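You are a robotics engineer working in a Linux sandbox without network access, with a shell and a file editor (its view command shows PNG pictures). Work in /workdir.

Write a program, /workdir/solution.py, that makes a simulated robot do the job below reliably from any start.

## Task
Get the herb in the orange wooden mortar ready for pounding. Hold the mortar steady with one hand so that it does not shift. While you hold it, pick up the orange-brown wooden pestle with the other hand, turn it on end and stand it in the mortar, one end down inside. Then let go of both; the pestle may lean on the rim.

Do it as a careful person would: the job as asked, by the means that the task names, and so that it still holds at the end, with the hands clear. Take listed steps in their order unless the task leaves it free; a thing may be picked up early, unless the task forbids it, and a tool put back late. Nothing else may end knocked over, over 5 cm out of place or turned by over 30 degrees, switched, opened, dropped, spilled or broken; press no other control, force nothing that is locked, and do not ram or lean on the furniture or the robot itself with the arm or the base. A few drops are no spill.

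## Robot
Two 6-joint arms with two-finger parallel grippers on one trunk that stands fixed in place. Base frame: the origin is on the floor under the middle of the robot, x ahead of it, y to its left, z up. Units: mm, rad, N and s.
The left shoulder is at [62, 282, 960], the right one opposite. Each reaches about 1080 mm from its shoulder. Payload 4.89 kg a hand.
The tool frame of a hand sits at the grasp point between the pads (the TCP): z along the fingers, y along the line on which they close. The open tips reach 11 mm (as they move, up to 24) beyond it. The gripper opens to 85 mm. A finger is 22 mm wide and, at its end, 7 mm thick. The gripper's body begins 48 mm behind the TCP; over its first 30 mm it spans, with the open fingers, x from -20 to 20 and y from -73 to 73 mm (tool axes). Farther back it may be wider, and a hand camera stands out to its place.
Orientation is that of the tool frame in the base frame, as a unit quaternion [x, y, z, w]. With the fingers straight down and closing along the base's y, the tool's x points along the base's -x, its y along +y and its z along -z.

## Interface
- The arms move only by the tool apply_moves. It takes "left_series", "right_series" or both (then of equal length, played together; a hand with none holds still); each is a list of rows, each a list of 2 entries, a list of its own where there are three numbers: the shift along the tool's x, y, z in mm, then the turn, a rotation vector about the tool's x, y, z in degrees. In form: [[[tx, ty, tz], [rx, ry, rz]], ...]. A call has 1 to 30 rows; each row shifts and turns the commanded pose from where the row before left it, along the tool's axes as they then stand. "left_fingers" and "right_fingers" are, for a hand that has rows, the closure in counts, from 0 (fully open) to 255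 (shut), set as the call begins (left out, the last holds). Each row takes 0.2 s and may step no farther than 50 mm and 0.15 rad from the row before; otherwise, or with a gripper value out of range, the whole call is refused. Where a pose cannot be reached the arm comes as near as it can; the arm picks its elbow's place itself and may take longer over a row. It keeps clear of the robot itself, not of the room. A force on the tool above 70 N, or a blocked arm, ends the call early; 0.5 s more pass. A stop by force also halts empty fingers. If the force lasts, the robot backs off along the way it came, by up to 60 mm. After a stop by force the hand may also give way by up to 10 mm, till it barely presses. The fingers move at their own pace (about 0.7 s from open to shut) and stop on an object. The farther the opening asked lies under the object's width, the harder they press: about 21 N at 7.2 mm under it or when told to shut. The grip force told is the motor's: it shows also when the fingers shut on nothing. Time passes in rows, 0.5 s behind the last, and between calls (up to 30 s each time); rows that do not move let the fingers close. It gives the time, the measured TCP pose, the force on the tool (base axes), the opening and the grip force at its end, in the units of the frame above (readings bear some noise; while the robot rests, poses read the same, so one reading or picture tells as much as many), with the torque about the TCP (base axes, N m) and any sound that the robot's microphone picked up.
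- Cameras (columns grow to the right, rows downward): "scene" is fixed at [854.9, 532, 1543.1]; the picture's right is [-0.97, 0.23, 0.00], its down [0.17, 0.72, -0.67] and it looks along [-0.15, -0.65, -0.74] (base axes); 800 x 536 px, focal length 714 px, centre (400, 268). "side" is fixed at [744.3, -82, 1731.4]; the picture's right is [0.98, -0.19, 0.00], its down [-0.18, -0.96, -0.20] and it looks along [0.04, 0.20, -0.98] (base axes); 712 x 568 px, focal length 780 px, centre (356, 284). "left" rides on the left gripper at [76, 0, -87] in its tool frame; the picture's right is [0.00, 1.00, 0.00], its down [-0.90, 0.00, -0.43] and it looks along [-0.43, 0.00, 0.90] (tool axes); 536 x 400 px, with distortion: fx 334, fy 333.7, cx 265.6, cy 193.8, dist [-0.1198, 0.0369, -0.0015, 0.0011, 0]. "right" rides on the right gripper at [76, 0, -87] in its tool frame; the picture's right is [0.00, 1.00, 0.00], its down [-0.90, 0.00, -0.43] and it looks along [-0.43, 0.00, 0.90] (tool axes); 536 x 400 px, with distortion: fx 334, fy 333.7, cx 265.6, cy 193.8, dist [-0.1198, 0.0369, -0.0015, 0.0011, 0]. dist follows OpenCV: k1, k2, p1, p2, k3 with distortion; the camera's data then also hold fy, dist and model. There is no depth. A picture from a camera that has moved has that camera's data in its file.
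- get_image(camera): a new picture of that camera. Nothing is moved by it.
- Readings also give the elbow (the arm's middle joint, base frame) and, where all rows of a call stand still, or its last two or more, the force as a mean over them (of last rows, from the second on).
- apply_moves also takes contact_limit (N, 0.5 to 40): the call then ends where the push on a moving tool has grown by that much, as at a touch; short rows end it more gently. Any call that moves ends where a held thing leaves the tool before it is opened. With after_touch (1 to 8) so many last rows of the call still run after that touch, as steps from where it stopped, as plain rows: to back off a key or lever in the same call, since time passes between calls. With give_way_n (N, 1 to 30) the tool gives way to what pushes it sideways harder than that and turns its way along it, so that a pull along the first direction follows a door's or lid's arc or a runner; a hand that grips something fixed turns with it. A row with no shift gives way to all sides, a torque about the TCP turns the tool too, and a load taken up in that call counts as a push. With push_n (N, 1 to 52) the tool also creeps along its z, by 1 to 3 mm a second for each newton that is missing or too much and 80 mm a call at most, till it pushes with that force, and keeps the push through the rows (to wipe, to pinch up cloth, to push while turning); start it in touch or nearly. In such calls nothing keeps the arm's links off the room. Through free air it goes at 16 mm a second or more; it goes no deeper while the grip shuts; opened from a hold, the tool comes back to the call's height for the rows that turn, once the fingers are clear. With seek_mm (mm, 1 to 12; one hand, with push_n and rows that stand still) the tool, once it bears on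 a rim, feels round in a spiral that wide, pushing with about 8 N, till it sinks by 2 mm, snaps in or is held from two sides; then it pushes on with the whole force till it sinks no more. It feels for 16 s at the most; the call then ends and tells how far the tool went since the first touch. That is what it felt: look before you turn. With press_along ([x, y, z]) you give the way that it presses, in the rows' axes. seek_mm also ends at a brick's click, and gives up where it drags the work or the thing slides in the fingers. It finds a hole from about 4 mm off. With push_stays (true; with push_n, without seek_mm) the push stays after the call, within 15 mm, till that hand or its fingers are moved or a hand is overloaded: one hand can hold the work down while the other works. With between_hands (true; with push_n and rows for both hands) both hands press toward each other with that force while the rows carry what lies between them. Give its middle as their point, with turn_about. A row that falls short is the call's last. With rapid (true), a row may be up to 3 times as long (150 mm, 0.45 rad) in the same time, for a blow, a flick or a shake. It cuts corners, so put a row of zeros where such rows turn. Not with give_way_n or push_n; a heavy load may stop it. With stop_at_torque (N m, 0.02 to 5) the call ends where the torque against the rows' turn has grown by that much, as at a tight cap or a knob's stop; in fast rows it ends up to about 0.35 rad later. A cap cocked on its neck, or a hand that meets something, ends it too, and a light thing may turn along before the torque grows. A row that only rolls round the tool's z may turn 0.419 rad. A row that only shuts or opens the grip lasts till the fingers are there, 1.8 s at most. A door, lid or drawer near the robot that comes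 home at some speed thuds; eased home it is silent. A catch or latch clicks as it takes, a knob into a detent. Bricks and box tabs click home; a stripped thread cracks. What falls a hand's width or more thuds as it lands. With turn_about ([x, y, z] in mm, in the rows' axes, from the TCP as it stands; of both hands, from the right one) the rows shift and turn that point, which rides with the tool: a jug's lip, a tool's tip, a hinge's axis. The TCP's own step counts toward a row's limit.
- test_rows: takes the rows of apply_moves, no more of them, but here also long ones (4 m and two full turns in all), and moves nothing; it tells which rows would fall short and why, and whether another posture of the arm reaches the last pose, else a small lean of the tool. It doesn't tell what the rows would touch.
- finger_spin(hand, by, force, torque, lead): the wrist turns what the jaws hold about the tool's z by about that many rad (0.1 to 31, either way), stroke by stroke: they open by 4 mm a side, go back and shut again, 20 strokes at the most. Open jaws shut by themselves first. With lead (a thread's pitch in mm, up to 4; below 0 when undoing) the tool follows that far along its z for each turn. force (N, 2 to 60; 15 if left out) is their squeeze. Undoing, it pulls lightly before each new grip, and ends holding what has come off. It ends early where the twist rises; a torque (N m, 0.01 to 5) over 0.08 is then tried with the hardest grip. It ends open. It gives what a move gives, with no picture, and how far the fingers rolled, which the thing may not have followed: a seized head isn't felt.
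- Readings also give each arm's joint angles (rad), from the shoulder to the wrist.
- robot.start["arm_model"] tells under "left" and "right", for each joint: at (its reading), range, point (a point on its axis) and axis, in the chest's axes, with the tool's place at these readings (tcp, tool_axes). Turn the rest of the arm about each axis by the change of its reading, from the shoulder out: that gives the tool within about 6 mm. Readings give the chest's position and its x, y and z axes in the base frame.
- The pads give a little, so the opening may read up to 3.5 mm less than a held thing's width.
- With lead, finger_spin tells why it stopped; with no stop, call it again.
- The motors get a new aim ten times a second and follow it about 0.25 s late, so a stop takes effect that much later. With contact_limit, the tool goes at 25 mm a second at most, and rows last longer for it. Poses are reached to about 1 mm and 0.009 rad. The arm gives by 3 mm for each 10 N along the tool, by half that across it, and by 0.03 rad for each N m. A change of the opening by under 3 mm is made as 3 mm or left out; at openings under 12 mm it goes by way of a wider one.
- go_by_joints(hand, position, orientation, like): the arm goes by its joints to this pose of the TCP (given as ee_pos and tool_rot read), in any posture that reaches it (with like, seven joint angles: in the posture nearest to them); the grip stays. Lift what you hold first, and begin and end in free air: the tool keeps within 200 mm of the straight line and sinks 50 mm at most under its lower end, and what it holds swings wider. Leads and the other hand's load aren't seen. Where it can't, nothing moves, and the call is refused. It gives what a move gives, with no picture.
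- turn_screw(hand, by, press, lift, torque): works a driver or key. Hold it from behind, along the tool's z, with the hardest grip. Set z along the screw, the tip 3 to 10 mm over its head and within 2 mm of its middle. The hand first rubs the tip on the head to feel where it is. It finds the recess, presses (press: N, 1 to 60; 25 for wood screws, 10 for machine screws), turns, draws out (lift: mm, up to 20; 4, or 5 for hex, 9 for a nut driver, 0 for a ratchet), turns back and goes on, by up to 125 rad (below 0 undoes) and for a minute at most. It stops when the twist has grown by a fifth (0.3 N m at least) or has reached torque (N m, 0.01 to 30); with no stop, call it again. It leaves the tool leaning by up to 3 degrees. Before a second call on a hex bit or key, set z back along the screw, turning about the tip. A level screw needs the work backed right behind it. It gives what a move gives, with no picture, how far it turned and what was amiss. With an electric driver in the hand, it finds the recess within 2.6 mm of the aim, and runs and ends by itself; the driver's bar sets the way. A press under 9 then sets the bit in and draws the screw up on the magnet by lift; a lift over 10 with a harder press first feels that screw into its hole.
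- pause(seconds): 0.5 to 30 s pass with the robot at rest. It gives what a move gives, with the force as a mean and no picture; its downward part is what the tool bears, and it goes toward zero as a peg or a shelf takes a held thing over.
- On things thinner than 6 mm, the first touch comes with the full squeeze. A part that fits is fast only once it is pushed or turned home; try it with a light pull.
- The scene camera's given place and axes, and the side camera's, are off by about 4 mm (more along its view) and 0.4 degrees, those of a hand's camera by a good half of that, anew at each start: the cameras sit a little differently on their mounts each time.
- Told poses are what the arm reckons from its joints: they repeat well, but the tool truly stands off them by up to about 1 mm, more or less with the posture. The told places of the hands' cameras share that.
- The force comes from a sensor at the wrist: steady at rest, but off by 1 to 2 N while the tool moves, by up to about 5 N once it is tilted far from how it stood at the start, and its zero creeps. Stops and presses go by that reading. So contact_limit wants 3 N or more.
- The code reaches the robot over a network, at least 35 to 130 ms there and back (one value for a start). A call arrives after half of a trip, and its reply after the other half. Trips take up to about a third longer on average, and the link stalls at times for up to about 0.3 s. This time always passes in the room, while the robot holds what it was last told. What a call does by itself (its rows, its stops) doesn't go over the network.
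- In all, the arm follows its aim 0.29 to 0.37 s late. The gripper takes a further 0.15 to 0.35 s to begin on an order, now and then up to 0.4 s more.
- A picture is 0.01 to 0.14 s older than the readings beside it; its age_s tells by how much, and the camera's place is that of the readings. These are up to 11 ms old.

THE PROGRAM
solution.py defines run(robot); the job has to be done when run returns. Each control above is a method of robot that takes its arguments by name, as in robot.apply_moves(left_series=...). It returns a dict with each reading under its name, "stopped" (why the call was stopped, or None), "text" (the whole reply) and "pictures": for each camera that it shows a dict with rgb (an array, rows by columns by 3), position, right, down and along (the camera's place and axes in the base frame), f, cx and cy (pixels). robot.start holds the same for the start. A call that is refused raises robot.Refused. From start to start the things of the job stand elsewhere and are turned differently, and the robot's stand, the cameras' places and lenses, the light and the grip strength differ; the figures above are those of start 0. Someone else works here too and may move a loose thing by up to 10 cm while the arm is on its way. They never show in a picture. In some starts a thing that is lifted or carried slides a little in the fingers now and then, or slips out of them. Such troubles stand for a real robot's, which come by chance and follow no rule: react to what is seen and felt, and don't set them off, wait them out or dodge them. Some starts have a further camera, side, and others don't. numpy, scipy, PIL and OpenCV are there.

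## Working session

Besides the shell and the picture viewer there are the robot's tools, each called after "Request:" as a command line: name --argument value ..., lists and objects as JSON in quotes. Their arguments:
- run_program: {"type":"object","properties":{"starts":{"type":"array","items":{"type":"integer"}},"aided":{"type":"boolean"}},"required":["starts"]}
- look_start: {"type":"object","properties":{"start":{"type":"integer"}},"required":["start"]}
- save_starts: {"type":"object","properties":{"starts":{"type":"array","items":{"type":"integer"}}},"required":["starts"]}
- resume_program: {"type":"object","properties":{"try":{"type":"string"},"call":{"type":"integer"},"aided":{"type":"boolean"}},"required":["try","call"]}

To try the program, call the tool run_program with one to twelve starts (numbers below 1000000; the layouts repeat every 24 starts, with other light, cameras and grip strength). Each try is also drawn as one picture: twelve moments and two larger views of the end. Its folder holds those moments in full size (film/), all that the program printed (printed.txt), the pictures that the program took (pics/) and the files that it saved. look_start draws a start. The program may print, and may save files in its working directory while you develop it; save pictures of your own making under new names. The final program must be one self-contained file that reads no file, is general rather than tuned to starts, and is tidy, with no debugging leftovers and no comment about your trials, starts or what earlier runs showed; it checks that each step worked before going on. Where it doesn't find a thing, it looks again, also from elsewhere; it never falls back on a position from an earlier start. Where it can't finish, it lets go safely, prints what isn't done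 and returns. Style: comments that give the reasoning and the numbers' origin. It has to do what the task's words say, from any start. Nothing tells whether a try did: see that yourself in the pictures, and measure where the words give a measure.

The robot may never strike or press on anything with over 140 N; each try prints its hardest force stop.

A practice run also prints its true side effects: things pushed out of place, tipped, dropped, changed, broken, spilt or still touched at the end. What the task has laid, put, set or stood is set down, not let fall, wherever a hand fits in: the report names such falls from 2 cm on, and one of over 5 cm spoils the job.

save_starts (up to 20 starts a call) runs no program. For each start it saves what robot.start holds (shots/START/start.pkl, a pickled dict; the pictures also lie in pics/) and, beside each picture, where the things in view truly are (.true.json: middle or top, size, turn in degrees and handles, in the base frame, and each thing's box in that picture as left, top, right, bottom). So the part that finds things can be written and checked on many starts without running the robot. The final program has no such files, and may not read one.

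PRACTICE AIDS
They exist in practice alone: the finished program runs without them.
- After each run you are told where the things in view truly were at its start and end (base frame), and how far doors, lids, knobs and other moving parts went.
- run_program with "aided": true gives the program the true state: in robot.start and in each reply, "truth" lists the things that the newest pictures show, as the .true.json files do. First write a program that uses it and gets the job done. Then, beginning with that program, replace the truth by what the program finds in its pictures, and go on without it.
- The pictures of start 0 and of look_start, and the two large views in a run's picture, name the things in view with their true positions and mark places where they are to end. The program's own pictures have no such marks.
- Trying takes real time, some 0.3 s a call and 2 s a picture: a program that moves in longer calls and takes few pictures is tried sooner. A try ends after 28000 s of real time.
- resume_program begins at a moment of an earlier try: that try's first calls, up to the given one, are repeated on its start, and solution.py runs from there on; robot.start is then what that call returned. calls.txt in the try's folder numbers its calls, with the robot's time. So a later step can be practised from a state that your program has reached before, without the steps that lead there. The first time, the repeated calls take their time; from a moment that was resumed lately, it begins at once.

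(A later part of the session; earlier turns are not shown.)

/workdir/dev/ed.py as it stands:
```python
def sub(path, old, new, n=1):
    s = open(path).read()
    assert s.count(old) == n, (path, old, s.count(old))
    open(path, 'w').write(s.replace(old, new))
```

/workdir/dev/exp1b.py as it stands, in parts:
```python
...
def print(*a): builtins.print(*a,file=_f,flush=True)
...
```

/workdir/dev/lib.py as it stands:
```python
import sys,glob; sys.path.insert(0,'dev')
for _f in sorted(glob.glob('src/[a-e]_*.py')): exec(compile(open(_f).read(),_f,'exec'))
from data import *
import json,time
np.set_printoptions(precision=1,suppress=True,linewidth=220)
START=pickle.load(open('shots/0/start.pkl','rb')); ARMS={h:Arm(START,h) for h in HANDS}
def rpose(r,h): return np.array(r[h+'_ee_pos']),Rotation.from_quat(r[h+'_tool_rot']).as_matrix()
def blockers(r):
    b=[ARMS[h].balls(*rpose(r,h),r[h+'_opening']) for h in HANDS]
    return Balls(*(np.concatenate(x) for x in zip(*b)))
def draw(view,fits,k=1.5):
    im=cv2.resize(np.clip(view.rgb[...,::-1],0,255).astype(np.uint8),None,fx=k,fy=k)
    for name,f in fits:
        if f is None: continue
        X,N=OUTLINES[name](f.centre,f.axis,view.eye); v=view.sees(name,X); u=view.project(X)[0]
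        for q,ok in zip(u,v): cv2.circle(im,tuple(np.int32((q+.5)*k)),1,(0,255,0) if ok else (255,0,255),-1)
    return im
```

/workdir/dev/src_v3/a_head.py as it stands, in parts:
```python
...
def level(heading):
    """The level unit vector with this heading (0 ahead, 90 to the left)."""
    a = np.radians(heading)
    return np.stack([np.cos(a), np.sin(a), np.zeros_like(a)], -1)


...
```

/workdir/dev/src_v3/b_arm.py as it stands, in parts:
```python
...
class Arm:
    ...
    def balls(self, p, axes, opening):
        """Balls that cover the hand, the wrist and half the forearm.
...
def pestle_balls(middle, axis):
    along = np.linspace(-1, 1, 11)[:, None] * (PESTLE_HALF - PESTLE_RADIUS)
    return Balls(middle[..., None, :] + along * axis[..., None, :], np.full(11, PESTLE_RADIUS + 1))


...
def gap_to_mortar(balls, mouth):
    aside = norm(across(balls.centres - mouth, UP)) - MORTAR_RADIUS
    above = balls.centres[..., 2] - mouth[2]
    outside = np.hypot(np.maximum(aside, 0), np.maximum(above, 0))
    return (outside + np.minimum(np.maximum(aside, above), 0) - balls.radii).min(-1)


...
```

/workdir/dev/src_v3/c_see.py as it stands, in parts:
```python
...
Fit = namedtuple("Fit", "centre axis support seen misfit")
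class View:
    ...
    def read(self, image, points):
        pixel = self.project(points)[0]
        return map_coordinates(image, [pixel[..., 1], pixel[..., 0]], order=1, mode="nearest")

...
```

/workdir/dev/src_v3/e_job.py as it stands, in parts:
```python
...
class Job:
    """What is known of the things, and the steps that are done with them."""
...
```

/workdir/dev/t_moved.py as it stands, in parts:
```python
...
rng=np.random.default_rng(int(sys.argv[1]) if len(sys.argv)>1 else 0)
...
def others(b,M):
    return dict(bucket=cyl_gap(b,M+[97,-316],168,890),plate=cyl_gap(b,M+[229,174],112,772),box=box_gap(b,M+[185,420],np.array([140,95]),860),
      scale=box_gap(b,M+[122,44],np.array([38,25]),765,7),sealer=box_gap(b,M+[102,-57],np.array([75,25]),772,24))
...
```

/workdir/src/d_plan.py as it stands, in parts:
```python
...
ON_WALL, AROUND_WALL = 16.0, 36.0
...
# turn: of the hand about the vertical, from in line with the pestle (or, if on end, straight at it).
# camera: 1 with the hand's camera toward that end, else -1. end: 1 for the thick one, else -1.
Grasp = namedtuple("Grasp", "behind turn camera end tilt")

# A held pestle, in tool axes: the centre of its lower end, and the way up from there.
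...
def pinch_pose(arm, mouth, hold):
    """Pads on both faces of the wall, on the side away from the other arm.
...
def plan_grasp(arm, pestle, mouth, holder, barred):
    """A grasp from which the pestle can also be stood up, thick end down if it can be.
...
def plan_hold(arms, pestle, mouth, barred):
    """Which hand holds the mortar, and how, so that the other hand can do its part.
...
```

```bash
cd /workdir && cat src/c_see.py
```

```text
# ---------------------------------------------------------------- seeing

# support: the share of the visible outline that lies on an edge of the right colours.
# seen: the share of the whole outline that does. misfit: the mean miss, in pixels.
Fit = namedtuple("Fit", "centre axis support seen misfit")


class View:
    """A picture, its camera, and what is known to stand in the way."""

    def __init__(self, picture, blockers, mouth=None):
        self.eye = np.array(picture["position"], float)
        self.axes = np.array([picture[k] for k in ("right", "down", "along")], float)
        self.focal = np.array([picture["f"], picture.get("fy", picture["f"])])
        self.middle = np.array([picture["cx"], picture["cy"]])
        self.distortion = picture.get("dist", np.zeros(5))
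        self.mouth = mouth
        # A hand's camera sits inside its own ball, which must not blind it.
        apart = norm(blockers.centres - self.eye) > blockers.radii + 5
        self.blockers = Balls(blockers.centres[apart], blockers.radii[apart])

        # Table, walls and robot are grey, which tells the camera's colour cast.
        rgb = np.asarray(picture["rgb"], np.float32)
        smooth = cv2.GaussianBlur(rgb, (0, 0), 0.8)
        high, low = smooth.max(-1), smooth.min(-1)
        grey = smooth[(low > 25) & (high < 245) & (high - low < 0.25 * high)]
        cast = np.median(grey / grey[:, 1:2], 0) if len(grey) > 1000 else 1
        self.rgb = rgb / cast
        red, green, blue = np.moveaxis(smooth / cast, -1, 0)
        # Saturation: both woods about 0.7, cardboard 0.5, the mortar's pale inside 0.35.
        # Hue (0 red, 1 yellow): pestle about 0.35, mortar and cardboard 0.5, leaves 0.9.
        chroma = np.maximum(red - blue, 1)
        saturation, hue = chroma / (red + 8), (green - blue) / chroma
        # Deep in the mortar the saturation is high again, but the rim has twice the chroma.
        vivid = ramp(chroma / cv2.blur(cv2.dilate(chroma, np.ones((21, 21))), (21, 21)), 0.45, 0.75)
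        orange = ramp(hue, 0.33, 0.42) * ramp(hue, 0.85, 0.75)
        brown = ramp(hue, 0.05, 0.15) * ramp(hue, 0.50, 0.43)
        self.likeness = {"mortar": ramp(saturation, 0.4, 0.55) * orange * vivid,
                         "pestle": ramp(saturation, 0.45, 0.62) * brown}

    def project(self, points):
        """Pixels of the points, and which of them are in the picture."""
        local = (points - self.eye) @ self.axes.T
        x, y = np.moveaxis(local[..., :2] / np.maximum(local[..., 2:], 1), -1, 0)
        k1, k2, p1, p2, k3 = self.distortion
        r2 = np.minimum(x * x + y * y, 1.5)  # the lens model holds no farther out
        k = 1 + r2 * (k1 + r2 * (k2 + r2 * k3))
        pixel = self.middle + self.focal * np.stack([
            x * k + 2 * p1 * x * y + p2 * (r2 + 2 * x * x),
            y * k + 2 * p2 * x * y + p1 * (r2 + 2 * y * y)], -1)
        size = np.array(self.rgb.shape[1::-1])
        inside = np.all((pixel > 3) & (pixel < size - 4), -1) & (local[..., 2] > 10) & (r2 < 1.5)
        return pixel, inside

    def read(self, image, points):
        pixel = self.project(points)[0]
        return map_coordinates(image, [pixel[..., 1], pixel[..., 0]], order=1, mode="nearest")

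    def sees(self, name, points):
        """Which points of a thing are in the picture, and clear of the arms and the mortar."""
        ray, far = unit(points - self.eye), norm(points - self.eye)
        to_ball = self.blockers.centres - self.eye
        along = np.clip(ray @ to_ball.T, 0, far[:, None])
        miss = norm(along[..., None] * ray[:, None] - to_ball)
        free = self.project(points)[1] & np.all(miss > self.blockers.radii + 1, -1)
        if name == "pestle" and self.mouth is not None:
            # In front the mortar hides the pestle; behind, it has too much the same colour.
            trace = points[:, None] + np.arange(-250, 250, 6.0)[:, None] * ray[:, None] - self.mouth
            free &= ~np.any((norm(trace[..., :2]) < MORTAR_RADIUS + 2)
                            & (trace[..., 2] < 2) & (trace[..., 2] > -MORTAR_HEIGHT), -1)
        return free

    def edges(self, name, points, normals, reach):
        """How many pixels along each normal the thing's colour ends, how clearly, and mm per pixel."""
        scale = 1 / np.maximum(norm(self.project(points + normals)[0] - self.project(points)[0]), 0.05)
        steps = np.arange(-reach - 4, reach + 4.01, 0.5)  # in pixels
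        line = points[:, None] + (steps * scale[:, None])[..., None] * normals[:, None]
        # The colour class says which edge is meant; the plain contrast places it without bias.
        drop = -gaussian_filter1d(self.read(self.likeness[name], line), 4, order=1) * 10
        colours = np.stack([self.read(self.rgb[..., c], line) for c in range(3)], -1)
        contrast = norm(gaussian_filter1d(colours, 1.5, axis=1, order=1))
        merit = np.maximum(drop, 0) * np.sqrt(contrast) * (np.abs(steps) <= reach)
        best = merit.argmax(1)
        near = merit ** 6 * (np.abs(steps - steps[best, None]) <= 1.5) + 1e-30
        return near @ steps / near.sum(1), drop[np.arange(len(best)), best], scale


# The errors that a hand camera's told place may have: right, down and along its view.
CAMERA_ERRORS = grid(np.arange(-6, 6.1, 0.6), np.arange(-6, 6.1, 0.6), np.arange(-11, 11.1)).T
CAMERA_SPREAD = np.array([2.5, 2.5, 5])


def pad_evidence(view, pose, opening):
    """For each camera error, how well the dark pads' outline then lies on dark-to-light edges."""
    tip, half = tip_reach(opening), opening / 2
    corners = np.array([(11, half + 7, tip), (11, half, tip), (-11, half, tip), (-11, half, tip - 37)])
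    light = np.log(cv2.GaussianBlur(view.rgb.mean(-1), (0, 0), 0.8) + 20)
    evidence = 0
    for side in (1, -1):
        path = pose.p + (corners * [1, side, 1]) @ pose.axes.T
        points = np.linspace(path[:-1], path[1:], 8)[1:-1]
        out = 0.4 * side * unit(np.cross(points - view.eye, np.diff(path, axis=0)))  # about a pixel
        points = points - (CAMERA_ERRORS @ view.axes)[:, None, None]
        step = view.read(light, points + out) - view.read(light, points - out)
        evidence += np.tanh(2 * step).sum((1, 2))
    return evidence


def mortar_outline(mouth, axis, eye):
    """Points on the two edges of the orange rim, with normals that point off the orange."""
    out = level(np.arange(0, 360, 7.5))
    tangent = np.cross(axis, out)
    edges = []
    for radius, side in ((MOUTH_RADIUS, -1), (MORTAR_RADIUS - LIP_ROUNDING, 1)):
        ring = mouth + radius * out - (LIP_ROUNDING if side > 0 else 1) * axis
        normal = side * unit(np.cross(tangent, eye - ring))
        if side > 0:
            # Where the outer wall faces the camera, orange borders on orange.
            free = normal[:, 2] > -0.05
            ring, normal = (ring + LIP_ROUNDING * normal)[free], normal[free]
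        edges.append((ring, normal))
    return tuple(np.concatenate(part) for part in zip(*edges))


def pestle_outline(middle, axis, eye):
    """Points where the line of sight grazes the pestle, with their normals."""
    arc = np.append(0, np.cumsum(norm(np.diff(PESTLE_PROFILE, axis=0))))
    at = np.arange(1.5, arc[-1], 3)

    def profile(u):
        return np.stack([np.interp(u, arc, column) for column in PESTLE_PROFILE.T], -1)

    along, radius = profile(at).T[..., None]
    run, rise = unit(profile(at + 1.5) - profile(at - 1.5)).T[..., None]
    ring = middle + along * axis
    sight = across(ring - eye, axis)
    cos = (rise / run * dot(ring - eye, axis) - radius) / norm(sight)[:, None]
    sin = np.sqrt(np.maximum(1 - cos ** 2, 0))
    out = np.stack([cos * unit(sight) + side * sin * np.cross(axis, unit(sight)) for side in (1, -1)])
    points, normals, grazed = ring + radius * out, run * out - rise * axis, sin[:, 0] > 0
    return points[:, grazed].reshape(-1, 3), normals[:, grazed].reshape(-1, 3)


OUTLINES = {"mortar": mortar_outline, "pestle": pestle_outline}


def fit(view, name, centre, axis, shift, turn, doubt=12):
    """Move a thing from a guess until its outline lies on the picture's edges.

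    shift and turn are 3 x 3 matrices that weigh a change of the centre and of the axis,
    against a miss of one pixel at one point. doubt is how far the guess may be off.
    """
    # A seventh unknown is the fraction of a pixel by which blur widens the whole outline.
    guess = np.concatenate([centre, axis, [0]])
    now, prior = guess.copy(), block_diag(shift, turn, 3)
    widest = np.clip(doubt * view.focal[0] / norm(centre - view.eye), 4, 40)
    for reach in np.maximum(widest * np.array([1, 0.6, 0.3, 0.15, 0, 0, 0]), 3):
        points, normals = OUTLINES[name](centre, axis, view.eye)
        visible = view.sees(name, points)
        if visible.sum() < 12:
            return Fit(centre, axis, 0, 0, np.inf)
        points, normals = points[visible], normals[visible]
        offset, clarity, scale = view.edges(name, points, normals, reach)
        offset = offset - now[6]
        shifted = normals / scale[:, None]  # pixels for each mm that a point moves
        effect = np.column_stack([shifted, dot(points - centre, axis) * shifted, np.ones_like(scale)])
        fixed = np.vstack([prior, np.pad(1000 * axis, (3, 1))])  # the axis keeps its length
        pull = np.append(prior @ (guess - now), 0)
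        change = np.zeros(7)
        for slack in reach * np.array([1, 0.5, 0.3, 0.25]):
            # Edges far from the rest belong to something else and count for little.
            weight = ramp(clarity, 0.1, 0.4) / np.hypot(1, ((offset - effect @ change) / slack) ** 2)
            change = np.linalg.lstsq(np.vstack([weight[:, None] * effect, fixed]),
                                     np.append(weight * offset, pull), rcond=None)[0]
        now += change
        now[3:6] = unit(now[3:6])
        centre, axis = now[:3].copy(), now[3:6].copy()
    miss = np.where(clarity > 0.2, np.abs(offset - effect @ change), np.inf)
    good = miss < 1 + 0.3 / scale  # a pixel for the edge, 0.3 mm for the measured shape
    return Fit(centre, axis, good.mean(), good.sum() / len(visible), np.minimum(miss, 2).mean())


def best_fit(fits, support=0.72, seen=0.35):
    fits = [f for f in fits if f.support >= support and f.seen >= seen]
    return min(fits, key=lambda f: f.misfit - f.seen, default=None)


def peaks(places, scores, count=4):
    """Indices of the best few scores whose places lie well apart."""
    scores, found = scores.copy(), []
    while len(found) < count and len(scores) and scores.max() > 0.25:
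        found.append(scores.argmax())
        scores[norm(places - places[found[-1]]) < 30] = 0
    return found


def table_places(height):
    """All that the arms could reach, in steps finer than the rim is wide."""
    x, y = np.meshgrid(np.arange(250, 1300, 7.0), np.arange(-800, 800, 7.0))
    return np.stack([x.ravel(), y.ravel(), np.full(x.size, height)], -1)


def colour_share(view, name, points):
    return (view.read(view.likeness[name], points) * view.project(points)[1]).mean(-1)


def find_mortar(view, table, last=None):
    """Look for an orange ring with no orange just beyond it or just inside its far side."""
    places = table_places(table + MORTAR_HEIGHT)
    places = places[view.project(places)[1]]
    rim = (MOUTH_RADIUS + MORTAR_RADIUS) / 2
    scores = colour_share(view, "mortar", places[:, None] + rim * level(np.arange(0, 360, 22.5)))
    places, scores = places[scores > 0.3], scores[scores > 0.3]
    far = level(heading_of(places - view.eye)[:, None] + np.linspace(-75, 75, 7))
    for radius in (rim + 16, rim - 13):
        scores = scores - 0.5 * colour_share(view, "mortar", places[:, None] + radius * far)
    guesses = [places[i] for i in peaks(places, scores)] + ([] if last is None else [last])
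    # It may stand anywhere, but upright.
    return best_fit(fit(view, "mortar", mouth, UP, np.eye(3) / 30, np.eye(3) * 1000)
                    for mouth in guesses)


def on_end(axis):
    return abs(axis[2]) > 0.7


def fit_loose_pestle(view, table, middle, axis):
    """On the table it is free to shift and to turn about the vertical, and little else.

    The little is for an end that rests on something low, such as a plate's edge.
    """
    height = table + (PESTLE_HALF if on_end(axis) else PESTLE_RADIUS)
    yaw = np.cross(UP, axis)
    return fit(view, "pestle", np.append(middle[:2], height), axis,
               np.diag([1 / 30, 1 / 30, 1 / 2]), 25 * np.eye(3) - 23 * np.outer(yaw, yaw))


def find_loose_pestle(view, table, last=None):
    """Look for a brown bar with nothing brown beside it or beyond its ends.

    It lies, unless it has been dropped and has landed on end.
    """
    places = table_places(table + PESTLE_RADIUS)
    places = places[colour_share(view, "pestle", places[:, None]) > 0.4]
    ways = np.vstack([level(np.arange(0, 180, 6.0)), UP])
    axes = np.tile(ways, (len(places), 1))
    places = np.repeat(places, len(ways), 0) + FOOT * axes * UP
    spine = places[:, None] + np.linspace(-88, 88, 12)[:, None] * axes[:, None]
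    side = unit(np.cross(axes, places - view.eye))[:, None]
    ends = places[:, None] + np.array([-116, -106, 106, 116])[:, None] * axes[:, None]
    scores = colour_share(view, "pestle", spine) - 0.3 * colour_share(view, "pestle", ends)
    for aside in (-26, 26):
        scores -= 0.5 * colour_share(view, "pestle", spine[:, ::2] + aside * side)
    guesses = [(places[i], axes[i]) for i in peaks(places, scores)] + ([last[:2]] if last else [])
    # Seen nearly end on, the outline is a small disc, which any rounded end would match.
    return best_fit(fit_loose_pestle(view, table, middle, end * axis)
                    for middle, axis in guesses for end in (1, -1)
                    if 25 < angle_between(axis, unit(middle - view.eye)) < 155)


def fit_held_pestle(view, middle, axis, closing):
    """Between flat pads the pestle can only slide and swivel, both at right angles to them."""
    squeezed = np.outer(closing, closing)
    aside = np.cross(closing, axis)
    return best_fit((fit(view, "pestle", middle + slide * axis, swing(axis, aside, swivel),
                         np.eye(3) / 20 + squeezed / 2, np.eye(3) * 2 + 50 * squeezed, doubt=4)
                     for slide in range(-24, 25, 8) for swivel in (-10, 0, 10)), support=0.65)


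def find_standing_pestle(view):
    """Try the ways in which the pestle can lean from the mortar's floor against its rim."""
    fits = []
    for azimuth, lean, end in grid(range(0, 360, 30), (18, 30), (1, -1)).T:
        up = swing(UP, level(azimuth), lean)
        on_rim = view.mouth + (MOUTH_RADIUS - PESTLE_RADIUS / up[2]) * level(azimuth)
        middle = on_rim + (FOOT - (MORTAR_DEPTH - PESTLE_RADIUS) / up[2]) * up
        found = fit(view, "pestle", middle, end * up, np.eye(3) / 10, np.eye(3) * 5)
        if stands_in_mortar(view, found.centre, end * found.axis):
            fits.append(found)
    return best_fit(fits, seen=0.2)


def stands_in_mortar(view, middle, up):
    """Its foot is on the floor, and it hides the rim (as one lying behind the mortar does not)."""
    foot = middle - FOOT * up
    floor = view.mouth + (PESTLE_RADIUS - MORTAR_DEPTH) * UP
    if norm(across(foot - floor, UP)) > MOUTH_RADIUS - 10 or abs(foot[2] - floor[2]) > 25:
        return False
    along = (view.mouth[2] - foot[2]) / up[2] + np.array([5, 10, 15])
    return colour_share(view, "pestle", foot + along[:, None] * up) > 0.7
```

```bash
cd /workdir && cat dev/cases.py dev/harness.py
```

```text
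CASES = {84: ('bar_hold', 1, 0, 0), 85: ('bar_hold', 2, 0, 0), 86: ('bar_grasp', 1, 0, 0), 87: ('bar_grasp', 1, 0, 0),
         73: ('drop_mid', 5, 0, 0), 69: ('drop_turn', 0, 0, 0), 88: ('pestle', -130, 10, 175)}


# ---- development: the robot first displaces a thing, then the job runs from the stale start pictures
_job_run = _run
def _run(robot):
    import os
    what, dx, dy, turn = CASES[int(os.getcwd().split('start')[-1])]
    print('CASE', what, dx, dy, turn)
    if what in ('bar_hold', 'bar_grasp'):
        ease, n = Hand.ease, [0]
        def patched(self, goal):
            import traceback
            if traceback.extract_stack()[-2].name == ('hold_mortar' if what == 'bar_hold' else 'pick_pestle') and n[0] < dx:
                n[0] += 1; raise Blocked('harness')
            return ease(self, goal)
        Hand.ease = patched
        pg = globals()['grasp_pose']; pick = Job.pick_pestle
        def pick2(self):
            try: pick(self)
            finally: print('grasp', self.grasp)
        Job.pick_pestle = pick2
        return _job_run(robot)
    if what in ('drop_turn', 'drop_over', 'drop_mid', 'wrong_mouth'):
        done = []
        def drop(job):
            done.append(1); job.picker.set_fingers(45); job.picker.set_fingers(0); raise Setback('dropped by harness')
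        look, entry = Job.look_at_grip, Job.entry
        n = [0]
        def patched(self):
            n[0] += 1
            if not done and (what, n[0]) in (('drop_turn', 1), ('drop_over', 2)): drop(self)
            if not done and what == 'wrong_mouth': done.append(1); self.mouth = self.mouth + [dx, dy, 0]
            return look(self)
        Job.look_at_grip = patched
        if what == 'drop_mid':
            mv = Hand.move
            def move(self, goal, **k):
                import traceback
                if not done and traceback.extract_stack()[-2].name == 'turn_on_end':
                    p, a = self.arm.between(self.pose, goal, 10); mv(self, Pose(p[dx * len(p) // 10], a[dx * len(p) // 10]))
                    done.append(1); self.set_fingers(45); self.set_fingers(0); raise Setback('dropped by harness')
                return mv(self, goal, **k)
            Hand.move = move
        return _job_run(robot)
    job = Job(robot); job.survey()
    home = {h: job.hands[h].pose for h in HANDS}
    if what == 'mortar':
        job.hold_mortar(); h = job.holder
        h.move(raised(h.pose, 6), step=3); h.move(Pose(h.pose.p + [dx, dy, 0], h.pose.axes), step=10); h.feel(raised(h.pose, -10))
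        h.set_fingers(36); h.glide(raised(h.pose, 50), step=10)
    else:
        h = job.picker = job.hands['left']; job.holder = job.hands['right']
        pg = globals()['plan_grasp']; globals()['plan_grasp'] = lambda *a: (1, Grasp(0, 0, 1 if turn >= -10 else -1, 1, 20 if abs(turn) < 50 else 12))
        job.pick_pestle(); globals()['plan_grasp'] = pg
        Rz = Rotation.from_euler('z', turn, degrees=True).as_matrix()
        h.move(Pose(h.pose.p + [dx, dy, 0], Rz @ h.pose.axes), step=10); h.feel(raised(h.pose, -55))
        h.set_fingers(42); h.glide(raised(h.pose, 100), step=10)
    h.travel(home[h.name], 980, opening=85)
    robot.get_image(camera='scene')
    latest = dict(job.readings); init = Job.__init__
    def patched(self, robot):
        init(self, robot)
        sv = self.survey
        def survey(): sv(); self.readings.update(latest)
        self.survey = survey
    Job.__init__ = patched
    _job_run(robot)
```

```bash
cd /workdir && cat dev/t_drop.py dev/t_moved.py dev/trace.py; ls runs | tail -5; python - <<'E'
import json,glob
for s in (0,1,2):
    f=glob.glob(f'shots/{s}/pics/*scene.true.json')
    print(s,open(f[0]).read()[:1500] if f else None)
E
```

```text
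src=open('dev/t_moved.py').read(); exec(src[:src.index('bad=0')])
res=[];n=0
while n<150:
    M=np.array([[896,-74],[896,-124],[946,-124.]][rng.integers(3)]); mouth=np.array([*M,861.]); pe=Fit(np.array([M[0]+17,M[1]+201,766.5]),level(16.),1,1,0)
    m0,pl=plan_hold(ARMS,pe,mouth,[])
    pe=pe._replace(centre=pe.centre+np.append(rng.normal(0,50,2),0),axis=level(rng.uniform(0,360))); b=pestle_balls(pe.centre,pe.axis)
    side=gap_to_mortar(b,mouth)
    if min(others(b,M).values())<0 or side<0: continue
    n+=1; hold=ARMS[pl[0]].balls(*pinch_pose(ARMS[pl[0]],mouth,pl),ON_WALL)
    m,g=plan_grasp(ARMS[pl[1]],pe,mouth,hold,[])
    o=min(others(ARMS[pl[1]].balls(*grasp_pose(pe,g),AROUND_PESTLE),M).values())
    res.append((m>0,m>0 and g.behind>0,m>0 and g.turn!=0,m>0 and o<0))
print('feasible, direct, skewed, clutter',np.mean(res,0)*100)
exec(open('dev/lib.py').read())
import sys
rng=np.random.default_rng(int(sys.argv[1]) if len(sys.argv)>1 else 0)
def box_gap(b,c,half,top,yaw=0):
    d=b.centres[...,:2]-c; R=np.array([level(yaw)[:2],level(yaw+90.)[:2]]); d=np.abs(d@R.T)-half
    d=np.concatenate([d,(b.centres[...,2:]-top)],-1)
    return (norm(np.maximum(d,0))+np.minimum(d.max(-1),0)-b.radii).min()
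def cyl_gap(b,c,r,top):
    d=np.stack([norm(b.centres[...,:2]-c)-r,b.centres[...,2]-top],-1)
    return (norm(np.maximum(d,0))+np.minimum(d.max(-1),0)-b.radii).min()
def others(b,M):
    return dict(bucket=cyl_gap(b,M+[97,-316],168,890),plate=cyl_gap(b,M+[229,174],112,772),box=box_gap(b,M+[185,420],np.array([140,95]),860),
      scale=box_gap(b,M+[122,44],np.array([38,25]),765,7),sealer=box_gap(b,M+[102,-57],np.array([75,25]),772,24))
bad=0;n=0
while n<120:
    M=np.array([[896,-74],[896,-124],[946,-124.]][rng.integers(3)]); mouth=np.array([*M,861.]); pe=Fit(np.array([M[0]+17,M[1]+201,766.5]),level(16.),1,1,0)
    which=('mortar','pestle')[n%2]; d=rng.uniform(50,100)*level(rng.uniform(0,360)); turn=rng.uniform(-35,35)*rng.integers(2)
    m0,pl=plan_hold(ARMS,pe,mouth,[])
    if which=='mortar':
        mouth=mouth+d; b=Balls((mouth-80*UP)[None],np.array([61.]))
    else:
        pe=pe._replace(centre=pe.centre+d,axis=level(16.+turn)); b=pestle_balls(pe.centre,pe.axis)
    side=gap_to_mortar(pestle_balls(pe.centre,pe.axis),mouth)
    if min(others(b,M).values())<5 or side<10: continue
    n+=1; t0=time.time()
    if which=='mortar': m0,pl=plan_hold(ARMS,pe,mouth,[])
    hold=ARMS[pl[0]].balls(*pinch_pose(ARMS[pl[0]],mouth,pl),ON_WALL)
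    m,g=plan_grasp(ARMS[pl[1]],pe,mouth,hold,[])
    pose=grasp_pose(pe,g); hb=ARMS[pl[1]].balls(*pose,AROUND_PESTLE)
    o1,o2=others(hold,M),others(hb,M); k1,k2=min(o1,key=o1.get),min(o2,key=o2.get)
    flag=min(m,m0)<=0 or o1[k1]<0 or o2[k2]<0
    bad+=flag
    if flag or 0 or 0: print('!!' if flag else '  ',which,M,d[:2],'turn %.0f'%(turn if which=='pestle' else 0),'side %.0f'%side,'m %.2f %.2f'%(m0,m),pl[0],'%.0f'%pl[2],pl[3],tuple(g),k1,'%.0f'%o1[k1],k2,'%.0f'%o2[k2],'t %.1f'%(time.time()-t0))
print(bad,n)


# ---- development recorder (not part of the final program)
_run = run
def run(robot):
    import pickle, time, traceback, builtins
    np.set_printoptions(precision=1, suppress=True, linewidth=220)
    log, out = [robot.start], open('out.txt', 'w')
    def say(*a): builtins.print(*a, file=out, flush=True)
    def both(*a): builtins.print(*a); say('>>', *a)
    globals()['print'] = both
    class Rec:
        start, Refused = robot.start, robot.Refused
        def __getattr__(self, k):
            def call(**kw):
                rel = k == 'apply_moves' and 'truth' in robot.start and kw.get('left_fingers', kw.get('right_fingers')) == 147 and traceback.extract_stack()[-5].name == 'stand_pestle'
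                if rel: Rec().get_image(camera='scene')
                r = getattr(robot, k)(**kw); log.append(r)
                if k == 'apply_moves':
                    h = 'left' if 'left_series' in kw else 'right'
                    say(len(log) - 1, traceback.extract_stack()[-5].name + '/' + traceback.extract_stack()[-4].name, h, len(kw[h + '_series']), 't', r['time_s'], r[h + '_ee_pos'], 'F', r['left_wrist_force'], r['right_wrist_force'], 'o', r['left_opening'], r['right_opening'], (r['stopped'] or '')[:90], [q for q in r if 'reach' in q])
                else:
                    say(len(log) - 1, k, kw, [(x['name'], x['centre'], x['yaw'], x['tilt']) for x in r.get('truth', []) if 'wooden' in x['name']])
                return r
            return call
    for name in ('find_mortar', 'find_loose_pestle', 'fit_held_pestle', 'find_standing_pestle', 'as_held'):
        def wrap(f, name=name):
            def g(*a, **k):
                r = f(*a, **k)
                if name != 'as_held' or traceback.extract_stack()[-2].name != 'plans':
                    say('    ', name, r and [np.round(x, 2).tolist() for x in r])
                return r
            return g
        globals()[name] = wrap(globals()[name])
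    try:
        _run(Rec())
    finally:
        pickle.dump(log, open('log.pkl', 'wb'))
019_start84
019_start85
019_start86
019_start87
019_start88
0 {"time_s": 0.0, "things": [{"name": "wooden mortar", "centre": [896.0, -74.0, 805.0], "size": [123.0, 121.0, 111.0], "yaw": -90.0, "tilt": 0, "foot_top_z": [750.0, 861.0], "box": [208, 258, 309, 375]}, {"name": "wooden pestle", "centre": [913.0, 127.0, 766.0], "size": [194.0, 35.0, 35.0], "yaw": 16.0, "tilt": 9, "foot_top_z": [746.0, 787.0], "box": [188, 430, 349, 526]}, {"name": "mortar", "top": [896.0, -74.0, 776.0], "size": [64.0, 64.0], "yaw": -90.0}, {"name": "sealer plug", "centre": [625.0, -179.0, 654.0], "size": [34.0, 36.0, 47.0], "yaw": 0.0, "tilt": 90, "foot_top_z": [636.0, 672.0]}, {"name": "spare plastic liner sheet", "centre": [865.0, 521.0, 749.0], "corners": [[975.0, 436.0, 750.0], [975.0, 606.0, 749.0], [755.0, 606.0, 749.0], [755.0, 436.0, 749.0]], "top_z": 750.0, "own_corners": [[755.0, 606.0, 749.0], [755.0, 436.0, 749.0], [975.0, 436.0, 750.0], [975.0, 606.0, 749.0]], "lies_open": 1.0}, {"name": "sealer power key", "centre": [968.0, -152.0, 770.0], "handles": [[968.0, -152.0, 771.0]], "moves": "slides", "axis": [0.0, 0.0, -1.0], "now": -0.0, "shut_open": [0.0, 2.0]}]}
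1 {"time_s": 0.0, "things": [{"name": "wooden mortar", "centre": [896.0, -124.0, 805.0], "size": [123.0, 121.0, 111.0], "yaw": -90.0, "tilt": 0, "foot_top_z": [750.0, 861.0], "box": [466, 341, 550, 443]}, {"name": "wooden pestle", "centre": [913.0, 77.0, 766.0], "size": [194.0, 35.0, 35.0], "yaw": 16.0, "tilt": 9, "foot_top_z": [746.0, 787.0], "box": [468, 311, 578, 336]}, {"name": "mortar", "top": [896.0, -124.0, 776.0], "size": [64.0, 64.0], "yaw": -90.0}, {"name": "sealer plug", "centre": [625.0, -229.0, 654.0], "size": [34.0, 36.0, 47.0], "yaw": 0.0, "tilt": 90, "foot_top_z": [636.0, 672.0], "box": [308, 470, 332, 494]}]}
2 {"time_s": 0.0, "things": [{"name": "wooden mortar", "centre": [946.0, -124.0, 805.0], "size": [123.0, 121.0, 111.0], "yaw": -90.0, "tilt": 0, "foot_top_z": [750.0, 861.0], "box": [456, 343, 534, 433]}, {"name": "wooden pestle", "centre": [963.0, 77.0, 766.0], "size": [194.0, 35.0, 35.0], "yaw": 16.0, "tilt": 9, "foot_top_z": [746.0, 787.0], "box": [491, 299, 598, 335]}, {"name": "mortar", "top": [946.0, -124.0, 776.0], "size": [64.0, 64.0], "yaw": -90.0}, {"name": "sealer plug", "centre": [675.0, -229.0, 654.0], "size": [34.0, 36.0, 47.0], "yaw": 0.0, "tilt": 90, "foot_top_z": [636.0, 672.0], "box": [311, 401, 334, 420]}, {"name": "spare plastic liner sheet", "centre": [915.0, 471.0, 749.0], "corners": [[1025.0, 387.0, 750.0], [1025.0, 556.0, 749.0], [805.0, 556.0, 749.0], [805.0, 386.0, 749.0]], "top_z": 750.0, "own_corners": [[805.0, 556.0, 749.0], [805.0, 386.0, 749.0], [1025.0, 387.0, 750.0], [1025.0, 556.0, 749.0]], "lies_open": 1.0, "box": [529, 131, 654, 215]}]}
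```

```bash
cd /workdir && cat > dev/t_skew.py <<'E'
src=open('dev/t_moved.py').read(); exec(src[:src.index('bad=0')])
n=0;k=0
while n<10 and k<900:
    k+=1
    M=np.array([[896,-74],[896,-124.]][rng.integers(2)]); mouth=np.array([*M,861.]); pe=Fit(np.array([M[0]+17,M[1]+201,766.5]),level(16.),1,1,0)
    d=np.round(rng.uniform(-90,90,2)); t=round(rng.uniform(-10,100))
    p2=pe._replace(centre=pe.centre+np.append(d,0),axis=level(16.+t)); b=pestle_balls(p2.centre,p2.axis)
    if min(others(b,M).values())<8 or gap_to_mortar(b,mouth)<10: continue
    m0,pl=plan_hold(ARMS,pe,mouth,[])
    hold=ARMS[pl[0]].balls(*pinch_pose(ARMS[pl[0]],mouth,pl),ON_WALL)
    m,g=plan_grasp(ARMS[pl[1]],p2,mouth,hold,[])
    if m>0 and g.turn!=0:
        n+=1; print(M,d,t,'side %.0f'%gap_to_mortar(b,mouth),'m %.2f'%m,tuple(g),flush=True)
print(k)
E
timeout 500 python dev/t_skew.py
```

```text
[ 896. -124.] [ -0. -13.] 58 side 31 m 0.85 (40, 20, 1, -1, 40)
[896 -74] [-49. -68.] 22 side 46 m 0.85 (40, -20, 1, 1, 40)
[ 896. -124.] [ 31. -33.] 68 side 17 m 0.85 (40, 20, 1, -1, 40)
[ 896. -124.] [51. -3.] 36 side 56 m 0.85 (40, -20, 1, 1, 40)
[ 896. -124.] [-27. -59.] 33 side 24 m 0.13 (-20, -20, 1, 1, 20)
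[ 896. -124.] [ 46. -11.] 55 side 40 m 0.41 (40, 20, 1, -1, 50)
[896 -74] [65. 12.] 43 side 70 m 0.85 (40, -20, 1, 1, 40)
[ 896. -124.] [-13. -83.] 11 side 25 m 0.08 (-55, -20, 1, 1, 30)
[ 896. -124.] [14.  6.] 64 side 49 m 0.85 (40, 20, 1, -1, 40)
[896 -74] [61. -2.] 42 side 56 m 0.85 (40, -20, 1, 1, 40)
128
```

```bash
cd /workdir && cat > dev/cases.py <<'E'
CASES = {52: ('pestle', 0, -13, 58), 58: ('pestle', 51, -3, 36), 61: ('pestle', 46, -11, 55), 76: ('pestle', -27, -59, 33),
         48: ('pestle', -49, -68, 22), 51: ('pestle', 65, 12, 43), 73: ('drop_mid', 5, 0, 0), 79: ('pestle', 31, -33, 68)}
E
python - <<'E'
exec(open('dev/ed.py').read())
sub('src/d_plan.py', """# camera: 1 with the hand's camera toward that end, else -1. end: 1 for the thick one, else -1.
""", """# camera: 1 with the hand's camera toward that end, else -1. end: 1 for the thick one, else -1.
# tilt: the fingers' slant, from square to the pestle toward that end.
""")
sub('dev/harness.py', """    latest = dict(job.readings); init = Job.__init__
""", """    latest = dict(job.readings); init = Job.__init__
    pick = Job.pick_pestle
    def pick2(self):
        try: pick(self)
        finally: print('grasp', tuple(self.grasp))
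    Job.pick_pestle = pick2
""")
E
cat dev/cases.py dev/harness.py > dev/h_all.py; dev/build.sh dev dev/h_all.py
```

```text
1220 solution.py
```

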